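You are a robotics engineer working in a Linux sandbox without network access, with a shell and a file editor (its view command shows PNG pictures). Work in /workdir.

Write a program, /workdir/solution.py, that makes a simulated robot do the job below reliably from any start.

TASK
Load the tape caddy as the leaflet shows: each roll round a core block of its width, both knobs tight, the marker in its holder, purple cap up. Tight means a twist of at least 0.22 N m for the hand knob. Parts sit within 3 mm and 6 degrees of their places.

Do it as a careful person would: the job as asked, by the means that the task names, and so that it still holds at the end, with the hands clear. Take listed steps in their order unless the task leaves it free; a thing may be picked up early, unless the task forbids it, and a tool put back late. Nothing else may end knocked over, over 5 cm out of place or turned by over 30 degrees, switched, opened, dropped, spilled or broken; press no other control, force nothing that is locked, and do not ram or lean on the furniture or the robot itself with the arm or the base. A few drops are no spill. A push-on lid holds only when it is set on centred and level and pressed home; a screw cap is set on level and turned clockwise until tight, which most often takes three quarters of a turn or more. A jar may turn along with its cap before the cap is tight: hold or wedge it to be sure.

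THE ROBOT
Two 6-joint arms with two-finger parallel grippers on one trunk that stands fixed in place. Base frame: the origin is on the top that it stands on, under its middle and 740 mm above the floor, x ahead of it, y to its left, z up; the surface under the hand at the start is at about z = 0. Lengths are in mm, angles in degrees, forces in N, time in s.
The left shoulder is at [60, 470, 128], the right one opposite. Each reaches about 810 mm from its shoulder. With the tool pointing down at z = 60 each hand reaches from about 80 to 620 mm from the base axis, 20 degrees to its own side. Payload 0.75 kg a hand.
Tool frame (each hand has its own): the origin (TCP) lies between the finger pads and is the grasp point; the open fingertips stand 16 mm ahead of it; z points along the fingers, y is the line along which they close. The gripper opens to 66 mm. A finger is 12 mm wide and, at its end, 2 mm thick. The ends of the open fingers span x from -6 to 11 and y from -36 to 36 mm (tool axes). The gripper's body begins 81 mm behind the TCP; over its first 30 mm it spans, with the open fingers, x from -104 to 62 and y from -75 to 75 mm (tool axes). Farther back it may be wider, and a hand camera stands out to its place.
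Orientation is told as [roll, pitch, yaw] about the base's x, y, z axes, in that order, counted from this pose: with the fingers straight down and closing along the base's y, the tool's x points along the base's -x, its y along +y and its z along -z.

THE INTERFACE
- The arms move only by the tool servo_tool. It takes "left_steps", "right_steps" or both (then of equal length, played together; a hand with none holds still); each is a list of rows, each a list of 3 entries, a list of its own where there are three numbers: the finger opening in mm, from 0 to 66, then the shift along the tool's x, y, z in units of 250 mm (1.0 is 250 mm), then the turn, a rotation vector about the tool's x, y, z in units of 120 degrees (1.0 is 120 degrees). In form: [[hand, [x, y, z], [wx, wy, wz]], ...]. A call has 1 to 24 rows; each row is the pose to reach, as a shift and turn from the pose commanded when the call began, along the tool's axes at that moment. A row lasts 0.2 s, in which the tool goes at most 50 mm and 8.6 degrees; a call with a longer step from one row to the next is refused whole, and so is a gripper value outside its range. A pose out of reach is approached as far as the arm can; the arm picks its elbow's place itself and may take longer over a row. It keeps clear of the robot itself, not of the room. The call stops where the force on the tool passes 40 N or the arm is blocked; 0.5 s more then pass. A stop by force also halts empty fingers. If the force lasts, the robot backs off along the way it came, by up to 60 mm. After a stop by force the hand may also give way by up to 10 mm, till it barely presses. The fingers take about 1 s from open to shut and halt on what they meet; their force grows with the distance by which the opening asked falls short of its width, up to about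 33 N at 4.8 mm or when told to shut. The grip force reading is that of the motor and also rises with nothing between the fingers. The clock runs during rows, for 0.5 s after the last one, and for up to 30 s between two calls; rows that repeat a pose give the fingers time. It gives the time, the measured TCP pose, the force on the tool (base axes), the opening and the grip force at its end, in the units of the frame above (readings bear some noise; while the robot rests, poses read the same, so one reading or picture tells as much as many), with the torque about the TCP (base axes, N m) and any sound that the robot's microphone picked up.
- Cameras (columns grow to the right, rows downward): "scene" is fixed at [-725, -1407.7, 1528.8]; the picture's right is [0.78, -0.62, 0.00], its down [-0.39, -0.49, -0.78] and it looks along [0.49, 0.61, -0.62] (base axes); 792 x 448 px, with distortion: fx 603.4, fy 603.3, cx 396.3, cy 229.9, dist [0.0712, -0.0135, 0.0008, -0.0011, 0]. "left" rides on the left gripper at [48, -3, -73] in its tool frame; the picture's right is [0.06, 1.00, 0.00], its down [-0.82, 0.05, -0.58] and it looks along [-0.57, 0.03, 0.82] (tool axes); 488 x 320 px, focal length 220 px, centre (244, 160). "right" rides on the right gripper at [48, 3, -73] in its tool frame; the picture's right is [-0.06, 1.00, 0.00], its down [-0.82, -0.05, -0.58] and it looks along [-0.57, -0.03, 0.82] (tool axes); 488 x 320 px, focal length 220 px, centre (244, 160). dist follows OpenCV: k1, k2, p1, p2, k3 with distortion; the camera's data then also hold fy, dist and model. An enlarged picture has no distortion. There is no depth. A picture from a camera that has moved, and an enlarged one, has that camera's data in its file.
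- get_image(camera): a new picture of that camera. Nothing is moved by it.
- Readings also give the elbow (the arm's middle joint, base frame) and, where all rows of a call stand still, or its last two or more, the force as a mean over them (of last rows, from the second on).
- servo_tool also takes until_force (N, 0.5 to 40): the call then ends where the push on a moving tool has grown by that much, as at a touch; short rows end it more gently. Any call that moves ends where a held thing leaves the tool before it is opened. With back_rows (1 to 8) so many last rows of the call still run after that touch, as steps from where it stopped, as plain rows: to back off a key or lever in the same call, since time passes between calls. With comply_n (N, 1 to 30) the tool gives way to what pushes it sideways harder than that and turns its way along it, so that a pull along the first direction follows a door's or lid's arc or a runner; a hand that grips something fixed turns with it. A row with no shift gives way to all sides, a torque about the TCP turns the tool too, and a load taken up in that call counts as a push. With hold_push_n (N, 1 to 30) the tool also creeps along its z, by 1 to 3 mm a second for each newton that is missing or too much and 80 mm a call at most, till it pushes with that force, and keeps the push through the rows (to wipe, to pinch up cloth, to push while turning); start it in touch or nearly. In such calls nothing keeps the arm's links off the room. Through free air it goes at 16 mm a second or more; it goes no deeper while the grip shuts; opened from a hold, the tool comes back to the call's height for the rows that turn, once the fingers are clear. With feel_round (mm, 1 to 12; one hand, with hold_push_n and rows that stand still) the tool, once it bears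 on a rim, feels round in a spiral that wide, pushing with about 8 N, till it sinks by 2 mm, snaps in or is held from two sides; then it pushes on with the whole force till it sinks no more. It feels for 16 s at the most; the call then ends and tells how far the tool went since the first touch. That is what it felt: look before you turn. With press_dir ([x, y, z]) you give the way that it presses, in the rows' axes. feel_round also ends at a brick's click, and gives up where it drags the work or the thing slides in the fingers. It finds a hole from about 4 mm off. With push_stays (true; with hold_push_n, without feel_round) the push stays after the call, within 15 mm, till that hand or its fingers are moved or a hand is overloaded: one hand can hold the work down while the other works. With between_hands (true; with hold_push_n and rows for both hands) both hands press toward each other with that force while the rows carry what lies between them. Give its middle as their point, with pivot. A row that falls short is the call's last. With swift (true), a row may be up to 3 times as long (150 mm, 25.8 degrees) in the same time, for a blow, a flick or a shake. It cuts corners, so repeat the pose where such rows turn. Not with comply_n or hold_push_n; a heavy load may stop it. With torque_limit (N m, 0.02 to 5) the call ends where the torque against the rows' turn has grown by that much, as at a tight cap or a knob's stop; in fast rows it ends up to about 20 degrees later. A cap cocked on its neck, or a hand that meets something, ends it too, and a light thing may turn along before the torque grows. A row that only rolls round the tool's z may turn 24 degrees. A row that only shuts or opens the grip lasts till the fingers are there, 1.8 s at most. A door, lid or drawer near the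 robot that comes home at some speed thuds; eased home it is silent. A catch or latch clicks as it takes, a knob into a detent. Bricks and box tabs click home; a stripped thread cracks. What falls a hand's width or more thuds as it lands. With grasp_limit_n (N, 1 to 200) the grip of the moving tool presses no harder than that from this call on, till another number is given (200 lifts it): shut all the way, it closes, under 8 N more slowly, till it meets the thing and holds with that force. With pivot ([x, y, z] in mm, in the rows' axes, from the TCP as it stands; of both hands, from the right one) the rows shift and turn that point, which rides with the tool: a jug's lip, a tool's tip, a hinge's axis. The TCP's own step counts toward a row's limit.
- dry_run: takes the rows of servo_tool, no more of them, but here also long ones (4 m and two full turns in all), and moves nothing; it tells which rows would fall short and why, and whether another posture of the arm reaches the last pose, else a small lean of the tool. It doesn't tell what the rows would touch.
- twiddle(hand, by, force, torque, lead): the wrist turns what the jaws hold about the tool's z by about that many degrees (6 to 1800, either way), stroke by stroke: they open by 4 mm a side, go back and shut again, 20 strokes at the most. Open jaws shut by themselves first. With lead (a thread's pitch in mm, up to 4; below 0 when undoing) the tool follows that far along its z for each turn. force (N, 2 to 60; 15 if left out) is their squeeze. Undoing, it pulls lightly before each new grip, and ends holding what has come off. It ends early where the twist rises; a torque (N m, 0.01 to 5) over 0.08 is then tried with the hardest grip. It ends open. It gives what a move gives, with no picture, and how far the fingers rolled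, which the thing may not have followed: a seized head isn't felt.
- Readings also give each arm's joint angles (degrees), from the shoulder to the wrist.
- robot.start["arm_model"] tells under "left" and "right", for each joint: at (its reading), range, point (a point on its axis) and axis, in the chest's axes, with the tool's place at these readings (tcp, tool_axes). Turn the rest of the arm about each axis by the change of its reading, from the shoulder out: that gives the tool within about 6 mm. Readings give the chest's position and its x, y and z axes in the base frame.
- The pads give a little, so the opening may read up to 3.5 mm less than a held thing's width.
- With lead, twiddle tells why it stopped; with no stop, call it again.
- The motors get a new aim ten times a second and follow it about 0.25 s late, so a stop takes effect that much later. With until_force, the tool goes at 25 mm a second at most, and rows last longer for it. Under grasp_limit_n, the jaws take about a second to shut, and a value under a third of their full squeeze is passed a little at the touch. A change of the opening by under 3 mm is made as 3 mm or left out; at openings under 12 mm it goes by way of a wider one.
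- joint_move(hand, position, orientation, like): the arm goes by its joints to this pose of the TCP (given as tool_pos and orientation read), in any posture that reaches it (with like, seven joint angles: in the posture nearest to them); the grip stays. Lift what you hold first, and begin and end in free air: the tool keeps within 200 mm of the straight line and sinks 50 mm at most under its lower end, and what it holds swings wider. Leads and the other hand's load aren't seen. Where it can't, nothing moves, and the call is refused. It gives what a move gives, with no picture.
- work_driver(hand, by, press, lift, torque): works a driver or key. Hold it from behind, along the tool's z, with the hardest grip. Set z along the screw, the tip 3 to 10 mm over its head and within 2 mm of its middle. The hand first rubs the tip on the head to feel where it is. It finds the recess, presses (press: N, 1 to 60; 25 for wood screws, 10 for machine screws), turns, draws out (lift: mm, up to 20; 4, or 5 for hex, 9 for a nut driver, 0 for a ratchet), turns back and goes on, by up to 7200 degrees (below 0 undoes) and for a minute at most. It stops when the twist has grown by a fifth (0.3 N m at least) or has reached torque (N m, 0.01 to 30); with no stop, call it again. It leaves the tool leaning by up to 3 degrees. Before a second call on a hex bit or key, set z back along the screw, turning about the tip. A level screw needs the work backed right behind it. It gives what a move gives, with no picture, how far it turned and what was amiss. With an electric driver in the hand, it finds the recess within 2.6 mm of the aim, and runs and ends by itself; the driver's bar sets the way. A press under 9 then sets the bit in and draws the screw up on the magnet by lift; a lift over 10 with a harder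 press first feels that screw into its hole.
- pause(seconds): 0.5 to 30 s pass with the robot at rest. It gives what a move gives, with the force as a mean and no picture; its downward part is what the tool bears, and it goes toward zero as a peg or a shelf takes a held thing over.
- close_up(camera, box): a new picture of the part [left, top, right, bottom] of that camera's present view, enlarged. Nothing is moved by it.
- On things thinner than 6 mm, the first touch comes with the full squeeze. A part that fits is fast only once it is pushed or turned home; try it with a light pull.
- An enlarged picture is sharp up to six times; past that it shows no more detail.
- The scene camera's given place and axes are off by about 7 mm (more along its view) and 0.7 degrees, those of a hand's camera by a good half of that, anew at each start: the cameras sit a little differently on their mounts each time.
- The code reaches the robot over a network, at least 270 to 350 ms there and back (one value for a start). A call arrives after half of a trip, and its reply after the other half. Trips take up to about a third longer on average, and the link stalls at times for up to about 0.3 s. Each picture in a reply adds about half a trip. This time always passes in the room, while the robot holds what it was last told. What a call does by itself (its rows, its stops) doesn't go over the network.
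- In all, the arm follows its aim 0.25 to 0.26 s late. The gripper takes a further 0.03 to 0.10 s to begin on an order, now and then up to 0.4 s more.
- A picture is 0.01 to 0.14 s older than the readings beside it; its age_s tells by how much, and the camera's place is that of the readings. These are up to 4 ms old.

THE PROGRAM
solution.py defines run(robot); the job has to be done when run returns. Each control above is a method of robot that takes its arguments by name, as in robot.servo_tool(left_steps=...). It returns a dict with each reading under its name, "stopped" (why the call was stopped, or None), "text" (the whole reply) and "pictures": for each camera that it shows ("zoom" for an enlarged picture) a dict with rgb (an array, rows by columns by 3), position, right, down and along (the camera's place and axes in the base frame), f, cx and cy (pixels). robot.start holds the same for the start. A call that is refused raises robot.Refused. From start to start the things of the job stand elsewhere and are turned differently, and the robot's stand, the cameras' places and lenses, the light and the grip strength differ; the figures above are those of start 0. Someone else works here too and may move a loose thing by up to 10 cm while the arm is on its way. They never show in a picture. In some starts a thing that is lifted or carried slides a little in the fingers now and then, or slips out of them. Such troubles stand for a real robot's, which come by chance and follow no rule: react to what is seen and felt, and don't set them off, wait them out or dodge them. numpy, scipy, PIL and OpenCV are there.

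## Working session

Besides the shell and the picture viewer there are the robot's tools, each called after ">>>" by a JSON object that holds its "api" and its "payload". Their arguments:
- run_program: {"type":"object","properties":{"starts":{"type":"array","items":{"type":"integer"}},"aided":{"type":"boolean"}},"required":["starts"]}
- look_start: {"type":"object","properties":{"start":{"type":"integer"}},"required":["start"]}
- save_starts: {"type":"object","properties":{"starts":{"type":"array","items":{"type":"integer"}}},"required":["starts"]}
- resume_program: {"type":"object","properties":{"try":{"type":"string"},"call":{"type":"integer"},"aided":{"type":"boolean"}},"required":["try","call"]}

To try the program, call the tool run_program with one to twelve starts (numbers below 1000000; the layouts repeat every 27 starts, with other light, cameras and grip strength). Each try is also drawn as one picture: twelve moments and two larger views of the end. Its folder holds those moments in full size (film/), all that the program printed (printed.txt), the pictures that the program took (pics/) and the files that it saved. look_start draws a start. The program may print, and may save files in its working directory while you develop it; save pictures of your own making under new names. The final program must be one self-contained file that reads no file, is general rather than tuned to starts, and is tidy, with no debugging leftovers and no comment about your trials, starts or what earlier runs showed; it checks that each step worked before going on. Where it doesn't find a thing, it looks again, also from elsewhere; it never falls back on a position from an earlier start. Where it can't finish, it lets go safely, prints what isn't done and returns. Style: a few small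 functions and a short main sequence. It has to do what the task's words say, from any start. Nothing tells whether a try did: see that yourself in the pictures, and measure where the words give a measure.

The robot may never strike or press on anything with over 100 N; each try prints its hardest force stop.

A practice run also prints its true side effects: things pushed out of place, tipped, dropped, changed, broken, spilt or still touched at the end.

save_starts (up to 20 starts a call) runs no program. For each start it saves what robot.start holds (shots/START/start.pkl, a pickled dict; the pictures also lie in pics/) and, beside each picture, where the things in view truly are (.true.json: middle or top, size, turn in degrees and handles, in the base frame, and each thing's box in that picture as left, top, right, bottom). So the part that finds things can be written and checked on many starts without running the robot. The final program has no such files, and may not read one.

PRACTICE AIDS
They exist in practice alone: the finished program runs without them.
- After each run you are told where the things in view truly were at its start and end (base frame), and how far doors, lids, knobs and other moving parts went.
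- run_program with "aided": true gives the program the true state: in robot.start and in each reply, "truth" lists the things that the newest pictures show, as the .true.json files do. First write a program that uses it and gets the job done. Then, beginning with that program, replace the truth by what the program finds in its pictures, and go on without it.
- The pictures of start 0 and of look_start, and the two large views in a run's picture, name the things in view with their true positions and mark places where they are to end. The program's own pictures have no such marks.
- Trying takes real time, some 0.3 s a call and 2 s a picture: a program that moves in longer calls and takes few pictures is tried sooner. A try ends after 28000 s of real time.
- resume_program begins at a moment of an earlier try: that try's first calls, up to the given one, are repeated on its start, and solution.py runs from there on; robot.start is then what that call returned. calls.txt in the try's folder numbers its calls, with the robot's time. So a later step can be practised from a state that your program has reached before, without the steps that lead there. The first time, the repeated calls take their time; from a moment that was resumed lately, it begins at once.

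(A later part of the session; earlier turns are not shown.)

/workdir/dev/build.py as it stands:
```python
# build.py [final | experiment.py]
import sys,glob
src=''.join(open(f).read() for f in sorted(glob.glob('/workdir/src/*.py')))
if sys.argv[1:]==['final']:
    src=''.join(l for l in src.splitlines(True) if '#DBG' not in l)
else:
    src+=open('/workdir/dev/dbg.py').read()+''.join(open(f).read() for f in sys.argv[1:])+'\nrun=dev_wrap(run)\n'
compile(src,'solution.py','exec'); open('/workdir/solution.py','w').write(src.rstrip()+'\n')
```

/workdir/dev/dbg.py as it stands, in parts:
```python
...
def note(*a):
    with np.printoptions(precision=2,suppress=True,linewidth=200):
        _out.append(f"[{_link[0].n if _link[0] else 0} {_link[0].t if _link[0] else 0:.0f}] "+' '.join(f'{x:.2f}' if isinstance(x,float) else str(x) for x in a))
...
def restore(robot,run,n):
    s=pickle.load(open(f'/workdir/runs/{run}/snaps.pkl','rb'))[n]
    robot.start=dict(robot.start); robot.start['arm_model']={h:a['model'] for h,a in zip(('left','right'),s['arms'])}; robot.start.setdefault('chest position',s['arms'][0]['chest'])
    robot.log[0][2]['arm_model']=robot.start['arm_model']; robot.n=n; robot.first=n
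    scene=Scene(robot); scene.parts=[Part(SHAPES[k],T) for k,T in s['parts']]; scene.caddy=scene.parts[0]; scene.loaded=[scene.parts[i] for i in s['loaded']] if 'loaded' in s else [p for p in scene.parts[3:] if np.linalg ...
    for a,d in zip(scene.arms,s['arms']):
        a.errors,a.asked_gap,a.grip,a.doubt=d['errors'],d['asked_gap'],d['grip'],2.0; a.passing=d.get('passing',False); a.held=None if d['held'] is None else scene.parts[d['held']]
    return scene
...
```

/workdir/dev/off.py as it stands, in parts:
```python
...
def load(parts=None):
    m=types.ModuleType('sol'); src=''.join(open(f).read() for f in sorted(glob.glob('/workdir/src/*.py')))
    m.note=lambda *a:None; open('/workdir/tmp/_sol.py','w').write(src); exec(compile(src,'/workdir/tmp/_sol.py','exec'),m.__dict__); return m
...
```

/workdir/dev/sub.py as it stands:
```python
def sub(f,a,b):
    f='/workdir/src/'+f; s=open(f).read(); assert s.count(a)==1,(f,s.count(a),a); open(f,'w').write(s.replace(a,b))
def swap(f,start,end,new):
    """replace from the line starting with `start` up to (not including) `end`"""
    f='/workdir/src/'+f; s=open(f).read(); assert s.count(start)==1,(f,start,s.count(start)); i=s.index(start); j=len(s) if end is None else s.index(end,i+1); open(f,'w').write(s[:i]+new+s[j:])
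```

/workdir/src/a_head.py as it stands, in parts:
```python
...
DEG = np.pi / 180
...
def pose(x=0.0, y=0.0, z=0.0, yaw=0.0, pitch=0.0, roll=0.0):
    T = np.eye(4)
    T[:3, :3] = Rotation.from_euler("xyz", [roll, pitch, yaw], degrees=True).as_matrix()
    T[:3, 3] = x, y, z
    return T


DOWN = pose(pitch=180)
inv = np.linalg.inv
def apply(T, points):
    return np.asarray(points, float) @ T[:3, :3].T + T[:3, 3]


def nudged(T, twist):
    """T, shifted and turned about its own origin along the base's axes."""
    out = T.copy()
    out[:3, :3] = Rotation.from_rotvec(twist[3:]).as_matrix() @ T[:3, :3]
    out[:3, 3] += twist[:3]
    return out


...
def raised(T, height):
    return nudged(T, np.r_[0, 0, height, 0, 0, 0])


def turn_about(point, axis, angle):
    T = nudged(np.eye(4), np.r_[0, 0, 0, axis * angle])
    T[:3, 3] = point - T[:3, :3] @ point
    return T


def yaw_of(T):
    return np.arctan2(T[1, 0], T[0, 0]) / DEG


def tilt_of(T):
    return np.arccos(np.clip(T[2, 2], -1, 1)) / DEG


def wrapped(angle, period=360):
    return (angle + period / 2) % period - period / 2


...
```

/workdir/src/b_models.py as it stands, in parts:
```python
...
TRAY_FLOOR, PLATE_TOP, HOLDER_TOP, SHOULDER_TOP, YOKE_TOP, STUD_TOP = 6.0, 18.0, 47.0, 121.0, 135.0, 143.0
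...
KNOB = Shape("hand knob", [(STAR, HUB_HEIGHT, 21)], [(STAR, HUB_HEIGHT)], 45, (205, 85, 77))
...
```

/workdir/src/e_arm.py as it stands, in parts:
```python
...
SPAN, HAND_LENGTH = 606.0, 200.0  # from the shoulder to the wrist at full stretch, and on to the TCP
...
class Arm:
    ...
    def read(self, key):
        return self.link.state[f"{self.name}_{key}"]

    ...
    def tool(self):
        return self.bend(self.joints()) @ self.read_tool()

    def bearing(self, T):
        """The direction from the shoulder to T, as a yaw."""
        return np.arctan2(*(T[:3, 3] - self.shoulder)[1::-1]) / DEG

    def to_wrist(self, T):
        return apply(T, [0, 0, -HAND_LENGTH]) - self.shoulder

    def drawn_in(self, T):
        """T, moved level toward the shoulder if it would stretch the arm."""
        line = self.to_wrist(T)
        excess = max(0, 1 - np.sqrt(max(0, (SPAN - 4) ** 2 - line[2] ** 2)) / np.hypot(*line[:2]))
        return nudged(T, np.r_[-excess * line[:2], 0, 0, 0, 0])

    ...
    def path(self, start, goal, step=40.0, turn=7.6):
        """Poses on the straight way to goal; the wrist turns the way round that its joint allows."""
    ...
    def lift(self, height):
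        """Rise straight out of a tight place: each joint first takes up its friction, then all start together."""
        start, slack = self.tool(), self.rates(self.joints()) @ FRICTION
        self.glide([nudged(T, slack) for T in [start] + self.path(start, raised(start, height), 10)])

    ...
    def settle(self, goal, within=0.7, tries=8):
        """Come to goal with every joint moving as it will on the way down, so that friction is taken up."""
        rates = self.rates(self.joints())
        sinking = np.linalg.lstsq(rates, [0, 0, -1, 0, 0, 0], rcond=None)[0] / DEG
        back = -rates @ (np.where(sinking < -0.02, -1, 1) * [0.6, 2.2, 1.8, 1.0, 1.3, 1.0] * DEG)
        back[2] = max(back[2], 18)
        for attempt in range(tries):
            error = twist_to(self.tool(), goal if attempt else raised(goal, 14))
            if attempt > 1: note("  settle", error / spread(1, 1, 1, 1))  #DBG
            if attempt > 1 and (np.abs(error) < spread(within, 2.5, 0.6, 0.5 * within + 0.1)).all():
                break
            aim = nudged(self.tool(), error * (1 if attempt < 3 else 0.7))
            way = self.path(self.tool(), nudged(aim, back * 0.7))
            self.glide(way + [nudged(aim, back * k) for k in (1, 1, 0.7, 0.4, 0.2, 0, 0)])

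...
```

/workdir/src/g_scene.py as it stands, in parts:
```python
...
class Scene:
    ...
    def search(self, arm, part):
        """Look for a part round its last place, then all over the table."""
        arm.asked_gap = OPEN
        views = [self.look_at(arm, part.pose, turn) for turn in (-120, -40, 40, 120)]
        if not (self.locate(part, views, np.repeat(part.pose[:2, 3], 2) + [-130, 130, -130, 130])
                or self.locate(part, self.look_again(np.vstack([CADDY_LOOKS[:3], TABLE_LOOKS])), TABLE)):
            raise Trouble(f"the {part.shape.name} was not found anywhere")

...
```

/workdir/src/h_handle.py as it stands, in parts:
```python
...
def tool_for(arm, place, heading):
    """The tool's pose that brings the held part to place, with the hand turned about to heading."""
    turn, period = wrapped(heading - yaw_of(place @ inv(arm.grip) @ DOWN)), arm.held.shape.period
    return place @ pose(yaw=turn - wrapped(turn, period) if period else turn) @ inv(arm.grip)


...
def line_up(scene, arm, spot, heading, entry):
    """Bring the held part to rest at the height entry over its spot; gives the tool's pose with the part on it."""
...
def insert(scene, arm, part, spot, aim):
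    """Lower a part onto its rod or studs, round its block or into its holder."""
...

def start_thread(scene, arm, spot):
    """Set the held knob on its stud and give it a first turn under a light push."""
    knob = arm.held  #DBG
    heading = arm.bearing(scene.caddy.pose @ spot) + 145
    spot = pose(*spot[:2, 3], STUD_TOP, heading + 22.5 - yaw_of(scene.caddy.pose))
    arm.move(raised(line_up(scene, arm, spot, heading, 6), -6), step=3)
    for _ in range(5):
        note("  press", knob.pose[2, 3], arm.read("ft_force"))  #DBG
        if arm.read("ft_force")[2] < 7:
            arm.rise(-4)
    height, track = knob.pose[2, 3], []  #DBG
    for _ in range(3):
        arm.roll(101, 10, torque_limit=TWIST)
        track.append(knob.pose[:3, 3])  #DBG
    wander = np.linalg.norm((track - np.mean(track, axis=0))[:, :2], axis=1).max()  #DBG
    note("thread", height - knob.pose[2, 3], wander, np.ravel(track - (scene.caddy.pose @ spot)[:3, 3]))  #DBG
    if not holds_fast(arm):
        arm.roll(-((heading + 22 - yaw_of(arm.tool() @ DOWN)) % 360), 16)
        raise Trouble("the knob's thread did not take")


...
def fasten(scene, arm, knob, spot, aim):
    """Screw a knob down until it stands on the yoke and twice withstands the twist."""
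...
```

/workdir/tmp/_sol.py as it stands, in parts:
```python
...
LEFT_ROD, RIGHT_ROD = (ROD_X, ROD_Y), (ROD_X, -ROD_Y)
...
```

View /workdir/tmp/m.png

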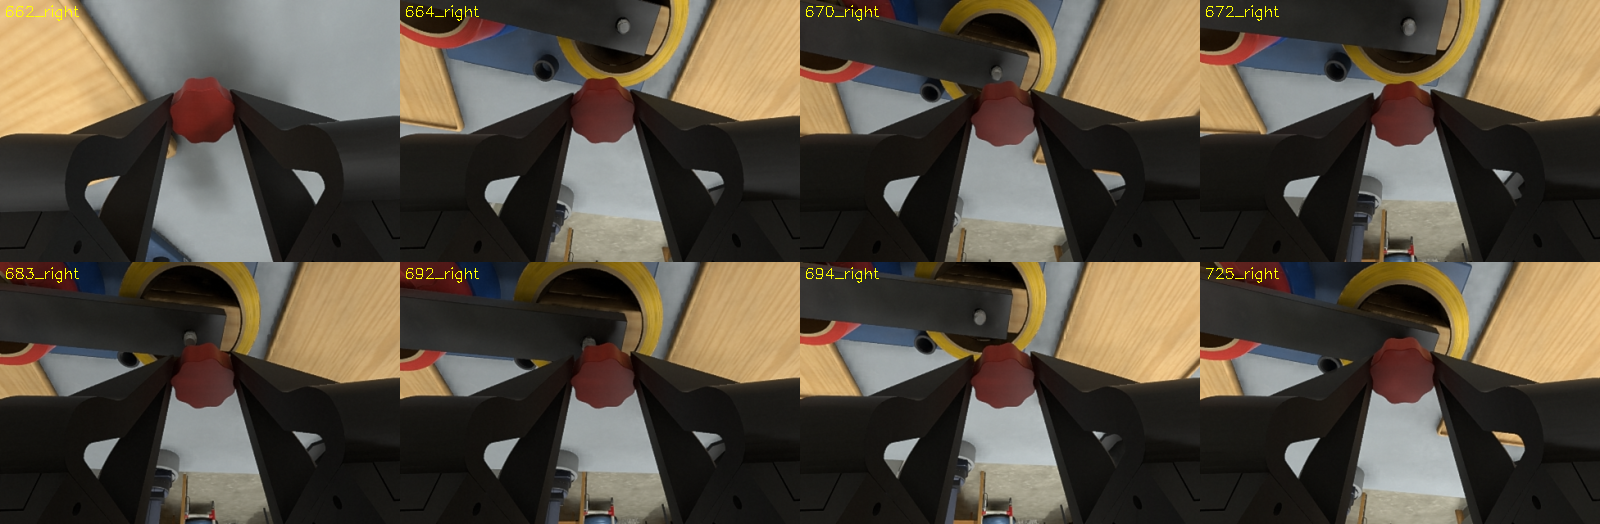

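```bash
cd /workdir; cat > dev/d52.py <<'E'
import sys,re,glob,pickle,numpy as np
for run in sys.argv[1:]:
    t=open(run+'/out.txt').read(); cad=re.search(r'caddy (\[.*)',t).group(1); cad=[float(x) for x in re.findall(r'-?\d+\.\d*',cad)]
    out=[]
    for step in (11,12):
        if f'SNAP step {step}\n' not in t: continue
        L=t.split(f'SNAP step {step}\n')[1].split('SNAP settled')[0].split('before settle')[-1].split('\n')
        z=[float(re.findall(r'-?\d+\.\d*',l.split('settle')[1])[2]) for l in L if '  settle' in l]
        s=1 if step==11 else -1; a=np.radians(cad[3]); p=np.array(cad[:2])+[18*np.cos(a)-75*s*np.sin(a),18*np.sin(a)+75*s*np.cos(a)]
        out.append(f"{np.linalg.norm([p[0]-60,p[1]-470*s,373-128]):.0f}: "+' '.join(f'{v:.0f}' for v in z))
    print(run[-11:],f'{out[0]:32}',out[1:] )
E
python3 dev/d52.py runs/029* runs/030* runs/039* runs/040*
```

```text
/029_start4 574: -1                          ['582: 0']
/029_start6 584: -1 1 1 1 -0 -1              ['584: -1']
/029_start7 587: 2 -1                        ['569: -0']
/029_start9 588: 0                           ['581: -0']
030_start10 587: -0 -0                       ['578: 0']
030_start11 573: -0 0                        ['580: -0 -0 -0']
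030_start12 590: -1                          ['569: 0 -1 1 -0 0 -0']
030_start27 572: -1 -0                       ['571: 1 0']
030_start28 584: -0 0 -1 1 -0                ['575: -1 1']
030_start29 587: -0 -0 -0 0                  ['568: -2 2 0 -0']
039_start56 587: -1 0 -0                     ['568: -1 1']
039_start57 576: -0 1 0                      ['588: 1']
039_start59 589: -2                          ['582: -0']
039_start61 587: -0 -0                       ['569: -0 1 0 -0']
039_start62 596: 4 0                         ['576: -1 -0']
039_start66 590: -2 1 0 1 -0 -0 8 8 1 1 -1 0 8 8 3 0 ['570: 1']
040_start83 588: -1                          ['567: 0']
040_start84 576: -0 -0 0                     ['587: -1']
040_start85 574: 1                           ['582: -1']
040_start89 596: 9 4 2                       ['576: -1']
040_start93 589: -0 0                        ['569: -1 -0 -0']
040_start94 583: -1                          ['582: 2 -0 1 1 -1 -1']
```

```bash
cd /workdir; grep -n "before settle" runs/040_start89/out.txt | sed -n 12p; grep -n "before settle" runs/039_start66/out.txt | sed -n 13p; cat > dev/d53.py <<'E'
import pickle,sys,numpy as np
np.set_printoptions(precision=1,suppress=True,linewidth=200)
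log=pickle.load(open(f'/workdir/runs/{sys.argv[1]}/log.pkl','rb')); h=sys.argv[2]
for i in range(int(sys.argv[3]),int(sys.argv[4])):
    n,k,r=log[i]
    if n!='servo_tool': continue
    rows=k[h+'_steps']
    txt=' | '.join(l for l in r['text'].split('\n') if not l.startswith(('left_','chest','right_','t:')))
    print(i,r[h+'_tool_pos'],np.array(r[h+'_joint angles'])[[0,1,3,5]],'z rows',np.array([x[1][2]*-250 for x in rows])[-9:],txt[:230])
E
python3 dev/d53.py 040_start89 left 498 509
```

```text
342:[501 861] SNAP before settle
426:[576 1024] SNAP before settle
498 [343.6, 46.0, 179.0] [56.3 30.9 54.6 92.9] z rows [ 62.3  67.5  72.7  77.9  83.1  88.2  93.4  98.6 103.8] left joints allow a turn about the tool's z of: [280.0, -60.0]
499 [380.5, 57.9, 193.7] [52.6 35.3 44.1 99.1] z rows [ 2.9  5.7  8.6 11.5 14.3 14.3] left joints allow a turn about the tool's z of: [320.0, -20.0]
501 [413.0, 58.9, 193.7] [ 49.8  46.3  24.  109.2] z rows [-0.8 -1.5 -1.4] left joints allow a turn about the tool's z of: [320.0, -30.0]
502 [416.5, 57.7, 185.5] [ 49.7  46.9  24.5 108.3] z rows [ 4.2  9.6  9.6  4.2 -1.2 -4.8 -8.3 -8.3] left joints allow a turn about the tool's z of: [320.0, -30.0]
503 [415.0, 56.7, 162.9] [ 50.   45.5  31.5 104. ] z rows [ -1.5   3.9   3.9  -1.5  -6.9 -10.4 -14.  -14. ] left joints allow a turn about the tool's z of: [320.0, -30.0]
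504 [415.1, 56.3, 167.4] [ 49.9  44.5  32.6 102.8] z rows [20.9 26.2 26.2 20.9 15.7 12.1  8.5  8.5] left joints allow a turn about the tool's z of: [320.0, -30.0]
505 [414.7, 57.0, 169.5] [ 49.9  43.7  33.6 102.3] z rows [15.3 20.7 20.7 15.3 10.   6.4  2.8  2.8] left joints allow a turn about the tool's z of: [320.0, -30.0]
507 [412.5, 56.8, 169.7] [ 49.7  43.5  34.  102.3] z rows [ -2.5  -5.   -7.5 -10.  -10. ] left joints allow a turn about the tool's z of: [320.0, -30.0]
508 [413.4, 55.7, 168.7] [ 49.7  43.5  34.2 101.8] z rows [-4. -4.] left joints allow a turn about the tool's z of: [320.0, -30.0]
```

```bash
cd /workdir; cat > solution.py <<'E'
def run(robot):
    r=robot.start
    print([l for l in r['text'].split('\n') if not l.startswith(('left_','chest'))])
    print([t['centre'] for t in r.get('truth',[]) if 'knob' in t['name'] or 'yoke' in t['name']])
E
```

```text
(no output)
```

>>> {"api": "resume_program", "payload": {"try": "041_start17", "call": 612, "aided": true}}

```text
start 17: the program ran to its end; ended at 1145 s after 0 calls; force stops 1, the hardest at 40 N; side effects: caddy knob is still touched; picture: runs/045_start17/film.png
truly, at the start (base frame, mm): caddy base middle [393.0, 13.0, 72.0], turned -92.0 degrees; thick core block middle [215.0, -472.0, 25.0], turned 174.0 degrees; blue court tape middle [243.0, 238.0, 31.0], turned -90.0 degrees; thin core block middle [446.0, -235.0, 19.0], turned -90.0 degrees; green court tape middle [300.0, 357.0, 19.0], turned -90.0 degrees; thick core block middle [278.0, -244.0, 31.0], turned 60.0 degrees; red court tape middle [433.0, 357.0, 31.0], turned -90.0 degrees; thick core block middle [514.0, -235.0, 31.0], turned -90.0 degrees; orange court tape middle [473.0,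 237.0, 31.0], turned -90.0 degrees; thin core block middle [378.0, -235.0, 19.0], turned -90.0 degrees; yellow court tape middle [358.0, 237.0, 19.0], turned -90.0 degrees; carrying yoke middle [348.0, -318.0, 13.0], turned 0.0 degrees; chalk marker middle [508.0, -380.0, 65.0], turned -90.0 degrees; hand knob middle [139.0, -327.0, 11.0], turned -9.0 degrees; parts tray middle [378.0, -300.0, 13.0], turned -90.0 degrees; parts tray middle [358.0, 297.0, 8.0], turned -90.0 degrees
truly, at the end (base frame, mm): caddy base middle [391.0, 15.0, 72.0], turned -91.0 degrees; blue court tape middle [411.0, 89.0, 43.0], turned -166.0 degrees; thin core block middle [407.0, -60.0, 31.0], turned -90.0 degrees; green court tape middle [407.0, -59.0, 31.0], turned -131.0 degrees; thick core block middle [411.0, 90.0, 93.0], turned 90.0 degrees; red court tape middle [411.0, 90.0, 93.0], turned -162.0 degrees; thick core block middle [407.0, -60.0, 68.0], turned -90.0 degrees; orange court tape middle [407.0, -59.0, 68.0], turned -138.0 degrees; thin core block middle [407.0, -60.0, 106.0], turned -91.0 degrees; yellow court tape middle [406.0, -60.0, 106.0], turned -119.0 degrees; carrying yoke middle [409.0, 15.0, 128.0], turned 89.0 degrees; chalk marker middle [508.0, -380.0, 65.0], turned -90.0 degrees; hand knob middle [407.0, -60.0, 154.0], turned -136.0 degrees; caddy leaflet middle [673.0, -66.0, 133.0], turned -90.0 degrees; parts tray middle [358.0, 297.0, 8.0], turned -90.0 degrees; parts tray middle [378.0, -300.0, 13.0], turned -90.0 degrees
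['t: 1144.5', 'right_tool_pos: [410.3, -68.2, 166.9]', 'right_orientation: [-0.6, -5.4, -168.1]', 'right_ft_force: [0.7, 0.8, 0.5]', 'right_ft_torque: [0.07, -0.14, -0.07]', 'right_finger_gap: 31.1', 'right_grip_force: 26.7', 'right_joint angles: [47.5, 45.3, 0.0, 31.4, 3.8, 107.3, -143.3]', 'right_elbow: [232.2, -281.9, 296.8]', "right joints allow a turn about the tool's z of: [310.0, -30.0]", 'stops so far: 1, the hardest at 40 N', 'stopped in row 8 (right hand): the force on the tool passed its limit at 40 N (the readings are from after the stop); the commanded pose is now the measured one']
[[409.0, 15.0, 128.0], [411.0, 89.0, 145.0]]
```

>>> {"api": "resume_program", "payload": {"try": "041_start17", "call": 613, "aided": true}}

```text
start 17: the program ran to its end; ended at 1146 s after 0 calls; force stops 1, the hardest at 40 N; side effects: caddy knob is still touched; picture: runs/046_start17/film.png
truly, at the start (base frame, mm): caddy base middle [393.0, 13.0, 72.0], turned -92.0 degrees; thick core block middle [215.0, -472.0, 25.0], turned 174.0 degrees; blue court tape middle [243.0, 238.0, 31.0], turned -90.0 degrees; thin core block middle [446.0, -235.0, 19.0], turned -90.0 degrees; green court tape middle [300.0, 357.0, 19.0], turned -90.0 degrees; thick core block middle [278.0, -244.0, 31.0], turned 60.0 degrees; red court tape middle [433.0, 357.0, 31.0], turned -90.0 degrees; thick core block middle [514.0, -235.0, 31.0], turned -90.0 degrees; orange court tape middle [473.0, 237.0, 31.0], turned -90.0 degrees; thin core block middle [378.0, -235.0, 19.0], turned -90.0 degrees; yellow court tape middle [358.0, 237.0, 19.0], turned -90.0 degrees; carrying yoke middle [348.0, -318.0, 13.0], turned 0.0 degrees; chalk marker middle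 [508.0, -380.0, 65.0], turned -90.0 degrees; hand knob middle [139.0, -327.0, 11.0], turned -9.0 degrees; parts tray middle [378.0, -300.0, 13.0], turned -90.0 degrees; parts tray middle [358.0, 297.0, 8.0], turned -90.0 degrees
truly, at the end (base frame, mm): caddy base middle [391.0, 15.0, 72.0], turned -91.0 degrees; blue court tape middle [411.0, 89.0, 43.0], turned -166.0 degrees; thin core block middle [407.0, -60.0, 31.0], turned -90.0 degrees; green court tape middle [407.0, -59.0, 31.0], turned -131.0 degrees; thick core block middle [411.0, 90.0, 93.0], turned 90.0 degrees; red court tape middle [411.0, 90.0, 93.0], turned -162.0 degrees; thick core block middle [407.0, -60.0, 68.0], turned -90.0 degrees; orange court tape middle [407.0, -59.0, 68.0], turned -138.0 degrees; thin core block middle [407.0, -60.0, 106.0], turned -91.0 degrees; yellow court tape middle [406.0, -60.0, 106.0], turned -119.0 degrees; carrying yoke middle [409.0, 15.0, 128.0], turned 89.0 degrees; chalk marker middle [508.0, -380.0, 65.0], turned -90.0 degrees; hand knob middle [411.0, 89.0, 145.0], turned -134.0 degrees; hand knob middle [402.0, -65.0, 187.0], turned -137.0 degrees; parts tray middle [358.0, 297.0, 8.0], turned -90.0 degrees; caddy leaflet middle [673.0, -66.0, 133.0], turned -90.0 degrees
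['t: 1146.2', 'right_tool_pos: [406.3, -73.4, 199.9]', 'right_orientation: [-1.1, -4.8, -168.0]', 'right_ft_force: [3.8, 4.4, -0.4]', 'right_ft_torque: [0.09, -0.06, -0.05]', 'right_finger_gap: 31.1', 'right_grip_force: 26.7', 'right_joint angles: [47.5, 46.1, 0.0, 23.3, 4.0, 113.9, -143.0]', 'right_elbow: [234.2, -279.9, 292.8]', "right joints allow a turn about the tool's z of: [310.0, -30.0]", 'stops so far: 1, the hardest at 40 N']
[[409.0, 15.0, 128.0], [411.0, 89.0, 145.0], [402.0, -65.0, 187.0]]
```

```bash
cd /workdir; python3 dev/build.py final
```

```text
(no output)
```

```bash
cd /workdir; python3 - <<'E'
import pickle,glob,numpy as np
out=[]
for run in sorted(glob.glob('runs/029*')+glob.glob('runs/03[039]*')+glob.glob('runs/040*')):
    try: S=pickle.load(open(run+'/snaps.pkl','rb'))
    except Exception: continue
    t=open(run+'/out.txt').read()
    for n,s in S.items():
        if s['label']=='settled':
            for a in s['arms']:
                if a['held'] is not None and s['parts'][a['held']][0]=='hand knob':
                    nxt=t.split(f'[{n} ')[-1].split('SNAP')[2].split()[0]
                    out.append(f"{np.degrees(np.arccos(-a['grip'][2,2])):.1f}"+('!' if nxt=='trouble' else ''))
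print(out)
E
```

```text
['0.6!', '0.5', '1.7', '0.3', '21.7!', '22.0!', '23.8', '0.3', '1.5', '0.6', '1.5', '1.0', '1.3', '1.1', '1.3', '1.6', '3.2', '0.4', '0.9', '0.7', '1.5', '0.7', '1.5', '1.3', '1.2', '1.2', '1.6', '0.9', '1.2', '0.4', '0.9', '0.7', '1.6', '1.8!', '4.1', '0.4', '0.6', '0.8', '0.7', '1.4', '1.0', '1.7', '2.1!', '2.8', '1.3', '0.8', '3.5', '0.5', '1.1']
```

```bash
cd /workdir/dev && python3 - <<'E'
from sub import *
sub('e_arm.py','''    def drawn_in(self, T):
        """T, moved level toward the shoulder if it would stretch the arm."""
        line = self.to_wrist(T)
        excess = max(0, 1 - np.sqrt(max(0, (SPAN - 4) ** 2 - line[2] ** 2)) / np.hypot(*line[:2]))''','''    def drawn_in(self, T, spare=4):
        """T, moved level toward the shoulder if it would leave the arm less than spare short of full stretch."""
        line = self.to_wrist(T)
        excess = max(0, 1 - np.sqrt(max(0, (SPAN - spare) ** 2 - line[2] ** 2)) / np.hypot(*line[:2]))''')
sub('e_arm.py','goal if attempt else raised(goal, 14))','goal if attempt else self.drawn_in(raised(goal, 14), 14))')
sub('h_handle.py','''    return place @ pose(yaw=turn - wrapped(turn, period) if period else turn) @ inv(arm.grip)
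''','''    grip = DOWN @ levelled(DOWN @ arm.grip) if arm.held.shape is KNOB else arm.grip  # the wrist turns about the stud
    return place @ pose(yaw=turn - wrapped(turn, period) if period else turn) @ inv(grip)
''')
sub('a_head.py','''def wrapped(''','''def levelled(T):
    return pose(*T[:3, 3], yaw_of(T))


def wrapped(''')
open('e24.py','w').write('''
def run(robot):
    scene=restore(robot,"040_start89",501)
    arm=scene.left; knob=arm.held
    spot=pose(*LEFT_ROD,YOKE_TOP,90)
    heading = arm.bearing(scene.caddy.pose @ spot) + 145
    s2 = pose(*spot[:2, 3], STUD_TOP, heading + 22.5 - yaw_of(scene.caddy.pose))
    for k in range(3):
        line_up(scene,arm,s2,heading,6); arm.lift(25)
    global tool_for
    tf=tool_for
    def tool_for(arm,place,heading):
        return turn_about(place[:3,3],pose(yaw=arm.bearing(place))[:3,1],-5*DEG) @ tf(arm,place,heading)
    try: start_thread(scene,arm,spot); note("TOOK",tilt_of(arm.tool()@DOWN))
    except Trouble as t: note("TROUBLE",t)
''')
E
cd /workdir; python3 dev/build.py dev/e24.py
```

```text
(no output)
```

>>> {"api": "resume_program", "payload": {"try": "040_start89", "call": 501, "aided": true}}

```text
start 89: the program ran to its end; ended at 899 s after 22 calls; force stops 0; side effects: caddy knob is still touched; picture: runs/047_start89/film.png
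truly, at the start (base frame, mm): caddy base middle [397.0, -16.0, 72.0], turned -89.0 degrees; thick core block middle [242.0, -235.0, 31.0], turned -90.0 degrees; blue court tape middle [237.0, 240.0, 31.0], turned -90.0 degrees; thin core block middle [446.0, -235.0, 19.0], turned -90.0 degrees; green court tape middle [295.0, 360.0, 19.0], turned -90.0 degrees; thick core block middle [310.0, -235.0, 31.0], turned -90.0 degrees; red court tape middle [428.0, 359.0, 31.0], turned -90.0 degrees; thick core block middle [514.0, -235.0, 31.0], turned -90.0 degrees; orange court tape middle [467.0, 239.0, 31.0], turned -90.0 degrees; thin core block middle [378.0, -235.0, 19.0], turned -90.0 degrees; yellow court tape middle [352.0, 240.0, 19.0], turned -90.0 degrees; carrying yoke middle [316.0, -333.0, 13.0], turned -1.0 degrees; chalk marker middle [508.0, -380.0, 65.0], turned -90.0 degrees; hand knob middle [277.0, -400.0, 17.0], turned -113.0 degrees; hand knob middle [396.0, -400.0, 17.0], turned 29.0 degrees; parts tray middle [378.0, -300.0, 13.0], turned -90.0 degrees
truly, at the end (base frame, mm): caddy base middle [401.0, -7.0, 72.0], turned -91.0 degrees; thick core block middle [420.0, 67.0, 43.0], turned -91.0 degrees; blue court tape middle [420.0, 68.0, 43.0], turned -167.0 degrees; green court tape middle [418.0, -81.0, 31.0], turned -131.0 degrees; thick core block middle [421.0, 67.0, 93.0], turned -93.0 degrees; red court tape middle [421.0, 67.0, 93.0], turned -151.0 degrees; orange court tape middle [419.0, -82.0, 68.0], turned -134.0 degrees; thin core block middle [418.0, -82.0, 106.0], turned -90.0 degrees; yellow court tape middle [419.0, -81.0, 106.0], turned -120.0 degrees; carrying yoke middle [419.0, -7.0, 128.0], turned 89.0 degrees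; chalk marker middle [508.0, -380.0, 65.0], turned -90.0 degrees; hand knob middle [280.0, 351.0, 252.0], turned -68.0 degrees; hand knob middle [396.0, -400.0, 17.0], turned 29.0 degrees; parts tray middle [352.0, 300.0, 8.0], turned -90.0 degrees; parts tray middle [378.0, -300.0, 13.0], turned -90.0 degrees; caddy leaflet middle [679.0, 21.0, 133.0], turned -90.0 degrees
Traceback (most recent call last):
  File "solution.py", line 1499, in run
    try: fn(rb)
         ~~^^^^
  File "solution.py", line 1542, in run
    line_up(scene,arm,s2,heading,6); arm.lift(25)
    ~~~~~~~^^^^^^^^^^^^^^^^^^^^^^^^
  File "solution.py", line 1256, in line_up
    raise Trouble("the caddy was not where it had been")
<run_path>.Trouble: the caddy was not where it had been
```

```bash
cd /workdir; grep -v -E "cand|caddy_in" runs/047_start89/out.txt | sed -E 's/ +/ /g; s/\[ /[/g; s/stopped in row ([0-9]+).*pose now l/row \1/' | cut -c1-120
```

```text
[504 863] regard hand knob 0.87 [-0.23 0.27 0.32 -0.37 -0.06 0.03] 30.90
[505 866] SNAP before settle
[507 871] settle [0.64 0.04 -7.32 0.56 0.46 0.27]
[508 873] settle [0.39 -0. 8.05 -0.66 -0.39 0. ]
[509 876] settle [1.04 1.2 1.71 -0.1 0.08 0.13]
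[510 878] settle [-0.18 -0.2 -0.8 0.1 0.01 0.05]
[511 878] regard hand knob 0.90 [0.93 0.7 3.11 0.56 1.68 -0.19] 30.90
[511 878] off [0.44 0.83 2.31]
[511 878] SNAP settled
[514 882] regard hand knob 0.90 [-0.86 -0.63 -2.01 -0.07 -0.26 0.64] 30.90
[523 899] search_caddy [0.75 0.61 0.38 0.28]
[523 899] Traceback (most recent call last):
 File "solution.py", line 1499, in run
 try: fn(rb)
 ~~^^^^
 File "solution.py", line 1542, in run
 line_up(scene,arm,s2,heading,6); arm.lift(25)
 ~~~~~~~^^^^^^^^^^^^^^^^^^^^^^^^
 File "solution.py", line 1256, in line_up
 raise Trouble("the caddy was not where it had been")
<run_path>.Trouble: the caddy was not where it had been

[523 899] max elbow y 496.10
```

```bash
cd /workdir; cat > dev/d53.py <<'E'
import pickle,sys,numpy as np
sys.path.insert(0,'/workdir')
exec(open('/workdir/src/a_head.py').read())
np.set_printoptions(precision=1,suppress=True,linewidth=200)
log=pickle.load(open(f'/workdir/runs/{sys.argv[1]}/log.pkl','rb')); h=sys.argv[2]
sh=np.array([60,470 if h=='left' else -470,128])
rd=lambda r:pose(*r[h+'_tool_pos'],*r[h+'_orientation'][::-1])@DOWN
d=lambda T:np.linalg.norm(apply(T,[0,0,-200])-sh)
prev=None
for i in range(int(sys.argv[4])):
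    if i>=len(log): break
    n,k,r=log[i]
    if n=='servo_tool' and i>=int(sys.argv[3]) and h+'_steps' in k:
        rows=k[h+'_steps']
        D=[d(prev@nudged(np.eye(4),np.r_[np.array(x[1])*250,np.array(x[2])*120*DEG])) for x in rows]
        txt=' | '.join(l for l in r['text'].split('\n') if not l.startswith(('left','chest','right','t:')))
        print(i,r[h+'_tool_pos'],np.array(r[h+'_joint angles'])[[0,1,3,5]],f'{d(rd(r)):.1f}','dist',np.array(D)[-8:]-590,r[h+'_ft_force'],[t['centre'][:2] for t in r.get('truth',[]) if t['name']=='caddy base'],txt[:150])
    elif i>=int(sys.argv[3]): print(i,n,[t['centre'] for t in r.get('truth',[]) if t['name'] in('caddy base','hand knob')])
    if h+'_tool_pos' in r: prev=rd(r)
E
python3 dev/d53.py 047_start89 left 0 15
```

```text
0 start [[397.0, -16.0, 72.0], [413.0, 61.0, 183.0], [396.0, -400.0, 17.0]]
1 [378.6, 53.7, 182.1] [ 53.7  38.9  40.1 102.5] 587.1 dist [-4.6 -4.7] [9.4, -13.6, 2.9] [[397.0, -16.0]] 
2 [379.8, 58.1, 193.7] [ 53.3  36.6  42.  101.1] 584.1 dist [-4.6 -4.6] [9.2, -13.0, 4.5] [[397.0, -16.0]] 
3 get_image [[397.0, -16.0, 72.0], [379.0, 60.0, 183.0], [396.0, -400.0, 17.0]]
4 [410.7, 64.6, 206.5] [ 50.1  44.9  24.2 110.4] 602.3 dist [ 5.6 12.  12. ] [-7.6, 9.7, -5.5] [[397.0, -16.0]] 
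5 [409.1, 65.8, 172.7] [ 50.1  42.8  34.8 104.2] 593.3 dist [12.  12.  12.  12.   8.2  5.4  2.5  2.5] [10.6, -13.0, 3.5] [[397.0, -16.0]] 
6 [414.1, 56.8, 179.0] [ 50.4  44.9  29.5 105.2] 598.4 dist [12.  12.  12.  12.  12.  10.7  8.   8. ] [6.8, -8.1, 3.5] [[397.0, -16.0]] 
7 [414.4, 56.8, 163.7] [ 50.4  45.8  30.9 104.5] 597.0 dist [12.  12.  12.  12.  12.  10.7  8.   8. ] [9.9, -11.7, 4.3] [[397.0, -16.0]] 
8 [413.7, 55.6, 170.0] [ 50.5  45.5  30.3 104.7] 597.6 dist [12.  12.  12.  12.  12.  10.4  7.7  7.7] [10.7, -12.8, 4.4] [[401.0, -7.0]] 
9 [414.9, 57.0, 172.5] [ 50.3  45.6  29.6 105.2] 598.0 dist [12.  12.  12.  12.  12.  10.6  7.9  7.9] [10.5, -12.4, 3.9] [[401.0, -7.0]] 
10 get_image [[401.0, -7.0, 72.0], [414.0, 58.0, 158.0], [396.0, -400.0, 17.0]]
11 [408.7, 64.0, 209.1] [ 50.2  44.6  24.1 110.6] 602.3 dist [ 8.7 12.  12.  12. ] [1.6, -2.0, -2.7] [[401.0, -7.0]] 
12 [379.4, 58.2, 203.1] [ 53.3  36.4  40.5 102.3] 586.5 dist [-3.5 -3.6] [4.8, -5.1, 0.1] [[401.0, -7.0]] 
13 get_image [[401.0, -7.0, 72.0], [378.0, 60.0, 191.0], [396.0, -400.0, 17.0]]
14 [281.5, 354.8, 264.5] [ 29.1 -21.1 104.5  95.5] 416.2 dist [-133.6 -141.2 -148.4 -155.1 -161.4 -167.  -172.2 -172.2] [4.2, -3.3, 2.7] [[401.0, -7.0]] 
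```

```bash
cd /workdir; python3 - <<'E'
import pickle
log=pickle.load(open('/workdir/runs/040_start89/log.pkl','rb'))
m=log[0][2]['arm_model']['left']
for k in ('at','range','point','tcp'): print(k,m[k])
E
```

```text
at [62.09, 29.97, 0.0, 39.91, 0.15, 111.17, 61.75]
range [[-175.0, 175.0], [-104.0, 70.0], [0.0, 0.0], [2.0, 178.0], [-175.0, 175.0], [-105.0, 126.0], [-175.0, 175.0]]
point [[60.0, 470.0, -48.0], [60.0, 470.0, 0.0], [60.0, 470.0, 0.0], [154.3, 292.0, 230.2], [242.2, 126.1, 299.0], [286.2, 43.1, 333.4], [285.0, 44.6, 228.7]]
tcp [284.1, 46.1, 133.7]
```

```bash
cd /workdir/dev && cat > e24.py <<'E'

def run(robot):
    scene=restore(robot,"040_start89",501)
    arm=scene.left; knob=arm.held
    spot=pose(*LEFT_ROD,YOKE_TOP,90)
    heading = arm.bearing(scene.caddy.pose @ spot) + 145
    s2 = pose(*spot[:2, 3], STUD_TOP, heading + 22.5 - yaw_of(scene.caddy.pose))
    global tool_for
    tf=tool_for
    def tool_for(arm,place,heading):
        return turn_about(place[:3,3],pose(yaw=arm.bearing(place))[:3,1],-5*DEG) @ tf(arm,place,heading)
    for k in range(2):
        line_up(scene,arm,s2,heading,6); arm.lift(25)
    try: fasten(scene,arm,knob,spot,np.eye(4))
    except Trouble as t: note("TROUBLE",t)
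E
cd /workdir; python3 dev/build.py dev/e24.py
```

```text
(no output)
```

>>> {"api": "resume_program", "payload": {"try": "040_start89", "call": 501, "aided": true}}

```text
start 89: the program ran to its end; ended at 920 s after 33 calls; force stops 0; side effects: caddy knob is still touched; picture: runs/048_start89/film.png
truly, at the start (base frame, mm): caddy base middle [397.0, -16.0, 72.0], turned -89.0 degrees; thick core block middle [242.0, -235.0, 31.0], turned -90.0 degrees; blue court tape middle [237.0, 240.0, 31.0], turned -90.0 degrees; thin core block middle [446.0, -235.0, 19.0], turned -90.0 degrees; green court tape middle [295.0, 360.0, 19.0], turned -90.0 degrees; thick core block middle [310.0, -235.0, 31.0], turned -90.0 degrees; red court tape middle [428.0, 359.0, 31.0], turned -90.0 degrees; thick core block middle [514.0, -235.0, 31.0], turned -90.0 degrees; orange court tape middle [467.0, 239.0, 31.0], turned -90.0 degrees; thin core block middle [378.0, -235.0, 19.0], turned -90.0 degrees; yellow court tape middle [352.0, 240.0, 19.0], turned -90.0 degrees; carrying yoke middle [316.0, -333.0, 13.0], turned -1.0 degrees; chalk marker middle [508.0, -380.0, 65.0], turned -90.0 degrees; hand knob middle [277.0, -400.0, 17.0], turned -113.0 degrees; hand knob middle [396.0, -400.0, 17.0], turned 29.0 degrees; parts tray middle [378.0, -300.0, 13.0], turned -90.0 degrees
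truly, at the end (base frame, mm): caddy base middle [397.0, -16.0, 72.0], turned -89.0 degrees; blue court tape middle [413.0, 59.0, 43.0], turned -166.0 degrees; green court tape middle [416.0, -90.0, 31.0], turned -129.0 degrees; thick core block middle [414.0, 59.0, 93.0], turned -90.0 degrees; red court tape middle [414.0, 59.0, 93.0], turned -150.0 degrees; orange court tape middle [417.0, -90.0, 68.0], turned -132.0 degrees; thin core block middle [416.0, -90.0, 106.0], turned -89.0 degrees; yellow court tape middle [416.0, -90.0, 106.0], turned -118.0 degrees; carrying yoke middle [414.0, -16.0, 128.0], turned 91.0 degrees; chalk marker middle [508.0, -380.0, 65.0], turned -90.0 degrees; hand knob middle [412.0, 59.0, 168.0], turned 95.0 degrees; hand knob middle [396.0, -400.0, 17.0], turned 29.0 degrees; caddy leaflet middle [679.0, 21.0, 133.0], turned -90.0 degrees; parts tray middle [378.0, -300.0, 13.0], turned -90.0 degrees; parts tray middle [352.0, 300.0, 8.0], turned -90.0 degrees
```

```bash
cd /workdir; grep -v -E "cand|caddy_in|SNAP" runs/048_start89/out.txt | sed -E 's/ +/ /g; s/\[ /[/g; s/stopped in row ([0-9]+).*pose now l/row \1/' | cut -c1-120
```

```text
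[504 863] regard hand knob 0.89 [0.03 0.05 0.07 0.13 0.22 -0.03] 30.90
[507 871] settle [0.83 0.35 -0.24 -0.04 0.06 -0.12]
[508 873] settle [-0.17 0.26 0.11 0.28 -0. -0.03]
[509 873] regard hand knob 0.92 [-0.05 0.04 -0.25 0.19 0.02 -0.1 ] 30.90
[509 873] off [-0.11 0.31 -0.14]
[513 878] regard hand knob 0.85 [-0.2 -0.01 -0.27 -0.31 -0.13 0.01] 30.90
[516 886] settle [0.47 -0.47 0.08 0.14 0.19 -0.1 ]
[517 886] regard hand knob 0.92 [0.23 0.25 0. 0.31 0.28 0.18] 30.90
[517 886] off [0.62 -0.16 0.07]
[520 889] regard hand knob 0.89 [-0.11 0.18 0.51 -0.18 -0.16 -0.16] 30.90
[523 897] settle [0.97 0.77 0.14 0.2 0.09 0.03]
[524 899] settle [-0.25 -0.33 -0.42 -0.29 -0.05 -0.02]
[525 899] regard hand knob 0.91 [0.12 -0.38 -0.2 0.29 0.15 0.1 ] 30.90
[525 899] off [-0.61 -0.38 -0.65]
[526 902] press 141.79 [6.8, -10.3, 5.5]
[527 903] press 141.92 [8.1, -9.5, 7.7]
[527 903] press 141.92 [8.1, -9.5, 7.7]
[527 903] press 141.92 [8.1, -9.5, 7.7]
[527 903] press 141.92 [8.1, -9.5, 7.7]
[530 912] thread -0.25 0.64 [0.31 -1.33 -0.96 0.23 -0.55 -0.84 1.07 -0.41 -0.83]
[531 913] pull 0.73 [-2.6, 3.4, -3.4]
[532 914] pull 4.83 [-3.6, 5.4, -4.2]
[533 916] pull 9.83 [-5.1, 6.8, -4.3]
[534 920] TROUBLE the knob's thread did not take
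[534 920] max elbow y 306.10
```

```bash
cd /workdir/dev && cat > e24.py <<'E'

def run(robot):
    scene=restore(robot,"040_start89",501)
    arm=scene.left; knob=arm.held
    spot=pose(*LEFT_ROD,YOKE_TOP,90)
    global tool_for
    tf=tool_for
    for lean in (4,3,2,1):
        def tool_for(arm,place,heading):
            T=turn_about(place[:3,3],pose(yaw=arm.bearing(place))[:3,1],-lean*DEG) @ tf(arm,place,heading)
            return T
        note("LEAN",lean,tilt_of(tool_for(arm,scene.caddy.pose@spot,arm.bearing(scene.caddy.pose@spot)+145)@arm.grip))
        try: start_thread(scene,arm,spot); note("TOOK"); break
        except Trouble as t: note("TROUBLE",t); arm.lift(25)
E
cd /workdir; python3 dev/build.py dev/e24.py
```

```text
(no output)
```

>>> {"api": "resume_program", "payload": {"try": "040_start89", "call": 501, "aided": true}}

```text
start 89: the program ran to its end; ended at 887 s after 15 calls; force stops 0; side effects: caddy knob is still touched; picture: runs/049_start89/film.png
truly, at the start (base frame, mm): caddy base middle [397.0, -16.0, 72.0], turned -89.0 degrees; thick core block middle [242.0, -235.0, 31.0], turned -90.0 degrees; blue court tape middle [237.0, 240.0, 31.0], turned -90.0 degrees; thin core block middle [446.0, -235.0, 19.0], turned -90.0 degrees; green court tape middle [295.0, 360.0, 19.0], turned -90.0 degrees; thick core block middle [310.0, -235.0, 31.0], turned -90.0 degrees; red court tape middle [428.0, 359.0, 31.0], turned -90.0 degrees; thick core block middle [514.0, -235.0, 31.0], turned -90.0 degrees; orange court tape middle [467.0, 239.0, 31.0], turned -90.0 degrees; thin core block middle [378.0, -235.0, 19.0], turned -90.0 degrees; yellow court tape middle [352.0, 240.0, 19.0], turned -90.0 degrees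; carrying yoke middle [316.0, -333.0, 13.0], turned -1.0 degrees; chalk marker middle [508.0, -380.0, 65.0], turned -90.0 degrees; hand knob middle [277.0, -400.0, 17.0], turned -113.0 degrees; hand knob middle [396.0, -400.0, 17.0], turned 29.0 degrees; parts tray middle [378.0, -300.0, 13.0], turned -90.0 degrees
truly, at the end (base frame, mm): caddy base middle [396.0, -16.0, 72.0], turned -89.0 degrees; blue court tape middle [413.0, 59.0, 43.0], turned -166.0 degrees; green court tape middle [415.0, -90.0, 31.0], turned -129.0 degrees; thick core block middle [413.0, 59.0, 93.0], turned -91.0 degrees; red court tape middle [414.0, 59.0, 93.0], turned -150.0 degrees; orange court tape middle [417.0, -90.0, 68.0], turned -132.0 degrees; thin core block middle [415.0, -90.0, 106.0], turned -89.0 degrees; yellow court tape middle [416.0, -90.0, 106.0], turned -119.0 degrees; carrying yoke middle [414.0, -16.0, 128.0], turned 91.0 degrees; chalk marker middle [508.0, -380.0, 65.0], turned -90.0 degrees; hand knob middle [414.0, 59.0, 152.0], turned 130.0 degrees; hand knob middle [396.0, -400.0, 17.0], turned 29.0 degrees; caddy leaflet middle [679.0, 21.0, 133.0], turned -90.0 degrees; parts tray middle [378.0, -300.0, 13.0], turned -90.0 degrees; parts tray middle [352.0, 300.0, 8.0], turned -90.0 degrees
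```

```bash
cd /workdir; grep -v -E "cand|caddy_in|SNAP" runs/049_start89/out.txt | sed -E 's/ +/ /g; s/\[ /[/g; s/stopped in row ([0-9]+).*pose now l/row \1/' | cut -c1-120 | uniq
```

```text
[501 861] LEAN 4 3.01
[504 863] regard hand knob 0.87 [0.22 -0.02 -0.18 0.35 0.42 -0.16] 30.90
[507 871] settle [0.22 -0.27 0.32 0.06 0.26 -0.14]
[508 871] regard hand knob 0.92 [-0.15 0.22 -0.03 0.14 -0.07 0.02] 30.90
[508 871] off [0.36 -0.37 0.3 ]
[509 873] press 140.70 [10.1, -10.8, 5.0]
[510 874] press 140.71 [7.3, -8.5, 6.9]
[511 876] press 140.63 [7.9, -8.5, 9.4]
[514 884] thread 1.81 0.78 [-0.43 -1.4 -3.16 0.17 -0.66 -3.63 1.03 -1.06 -4.18]
[515 886] pull -0.01 [-5.5, 7.1, -10.0]
[516 887] TOOK
[516 887] max elbow y 303.10
```

```bash
cd /workdir/dev && python3 - <<'E'
from sub import *
sub('e_arm.py','''    def drawn_in(self, T, spare=4):
        """T, moved level toward the shoulder if it would leave the arm less than spare short of full stretch."""
        line = self.to_wrist(T)
        excess = max(0, 1 - np.sqrt(max(0, (SPAN - spare) ** 2 - line[2] ** 2)) / np.hypot(*line[:2]))''','''    def drawn_in(self, T):
        """T, moved level toward the shoulder if it would stretch the arm."""
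        line = self.to_wrist(T)
        excess = max(0, 1 - np.sqrt(max(0, (SPAN - 4) ** 2 - line[2] ** 2)) / np.hypot(*line[:2]))''')
sub('e_arm.py','goal if attempt else self.drawn_in(raised(goal, 14), 14))','goal if attempt else raised(goal, 14))')
sub('h_handle.py','''    grip = DOWN @ levelled(DOWN @ arm.grip) if arm.held.shape is KNOB else arm.grip  # the wrist turns about the stud
    return place @ pose(yaw=turn - wrapped(turn, period) if period else turn) @ inv(grip)
''','''    return place @ pose(yaw=turn - wrapped(turn, period) if period else turn) @ inv(arm.grip)
''')
sub('a_head.py','''def levelled(T):
    return pose(*T[:3, 3], yaw_of(T))


def wrapped(''','''def wrapped(''')
sub('h_handle.py','''def start_thread(scene, arm, spot):''','''def on_stud(scene, arm, spot, heading):
    """The held knob's spot on the end of its stud, leaning a little where that spares the arm a full stretch."""
    upright = pose(*(scene.caddy.pose @ spot)[:2, 3], STUD_TOP, heading + 22.5)
    spare = SPAN - np.linalg.norm(arm.to_wrist(tool_for(arm, upright, heading)))
    lean = np.interp(spare, (14, 22), (2.5, 0)) * DEG
    return inv(scene.caddy.pose) @ turn_about(upright[:3, 3], pose(yaw=arm.bearing(upright))[:3, 1], -lean) @ upright


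def start_thread(scene, arm, spot):''')
sub('h_handle.py','''    spot = pose(*spot[:2, 3], STUD_TOP, heading + 22.5 - yaw_of(scene.caddy.pose))
''','''    spot = on_stud(scene, arm, spot, heading)
    note("lean", tilt_of(spot))  #DBG
''')
E
cd /workdir; python3 dev/build.py; cp -r src bak/src_v11; python3 - <<'E'
import pickle,glob,numpy as np,collections
exec(open('/workdir/src/a_head.py').read())
acc=collections.defaultdict(list)
import re
for run in sorted(glob.glob('runs/039*')+glob.glob('runs/040*')):
    S=pickle.load(open(run+'/snaps.pkl','rb')); t=open(run+'/out.txt').read()
    for n,s in S.items():
        if s['label']=='settled':
            for sd,a in zip((1,-1),s['arms']):
                if a['held'] is not None:
                    nm,T=s['parts'][a['held']]
                    L=re.split(rf'\[{n} \d+\] SNAP settled',t)[0].split('before settle')[-1].split('\n')
                    z=[float(re.findall(r'-?\d+\.\d*',l.split('settle')[1])[2]) for l in L if '  settle' in l]
                    acc[len(s['loaded']),nm].append(f"{np.linalg.norm(apply(T@inv(a['grip']),[0,0,-200])-[60,470*sd,128]):.0f}/{max(z):.0f}")
for k,v in sorted(acc.items()): print(k,*v)
E
```

```text
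(0, 'thick core block') 547/0 534/-1 547/-0 546/-1 555/0 549/1 545/0 534/-0 538/0 562/1 552/0 546/-1
(1, 'thin core block') 518/3 546/-1 536/1 523/-0 529/1 521/-0 524/1 543/-0 534/2 533/-0 521/-2 533/-0
(2, 'blue tape') 490/1 475/1 491/-2 490/3 497/1 491/4 502/1 478/2 475/-2 508/-0 502/1 488/2
(3, 'green tape') 435/0 461/0 451/2 437/-1 446/-1 437/2 437/1 461/0 456/3 437/1 446/2 438/-0 450/1
(4, 'thick core block') 546/0 533/1 547/-0 548/-1 557/0 551/1 547/-0 534/-0 538/1 555/0 550/-0 549/-0
(5, 'thick core block') 530/1 554/-1 546/1 533/1 538/2 530/-1 530/1 553/-0 539/2 541/-1 527/2 541/1
(6, 'red tape') 509/0 498/0 508/-1 504/-0 518/1 512/0 509/0 499/-0 496/0 516/2 512/2 507/-0
(7, 'orange tape') 478/0 502/3 493/-0 481/3 495/1 500/2 477/2 501/1 492/-0 486/0 480/1 491/2
(8, 'thin core block') 521/2 547/1 542/0 525/1 530/2 521/1 518/1 546/1 530/-1 534/0 525/2 530/-0
(9, 'yellow tape') 492/0 498/-2 493/1 479/1 484/0 483/2 479/1 499/3 501/1 496/0 476/1 487/1
(10, 'yoke') 544/3 542/2 573/1 565/0 555/0 558/1 557/-1 555/0 547/2 551/-0 572/-0 553/1 553/0 552/1 563/-0
(11, 'hand knob') 585/0 577/1 587/-2 587/-0 595/4 598/8 591/0 582/-1 577/0 565/1 594/9 589/-0 586/0 583/-1
(12, 'hand knob') 571/1 587/1 578/-0 571/1 581/-0 580/1 562/0 592/-1 585/-1 580/-1 587/-0 592/2
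(13, 'marker') 535/2 546/0 541/1 533/-1 537/0 541/0 537/1 547/0 553/-0 535/-0 534/0 552/1
```

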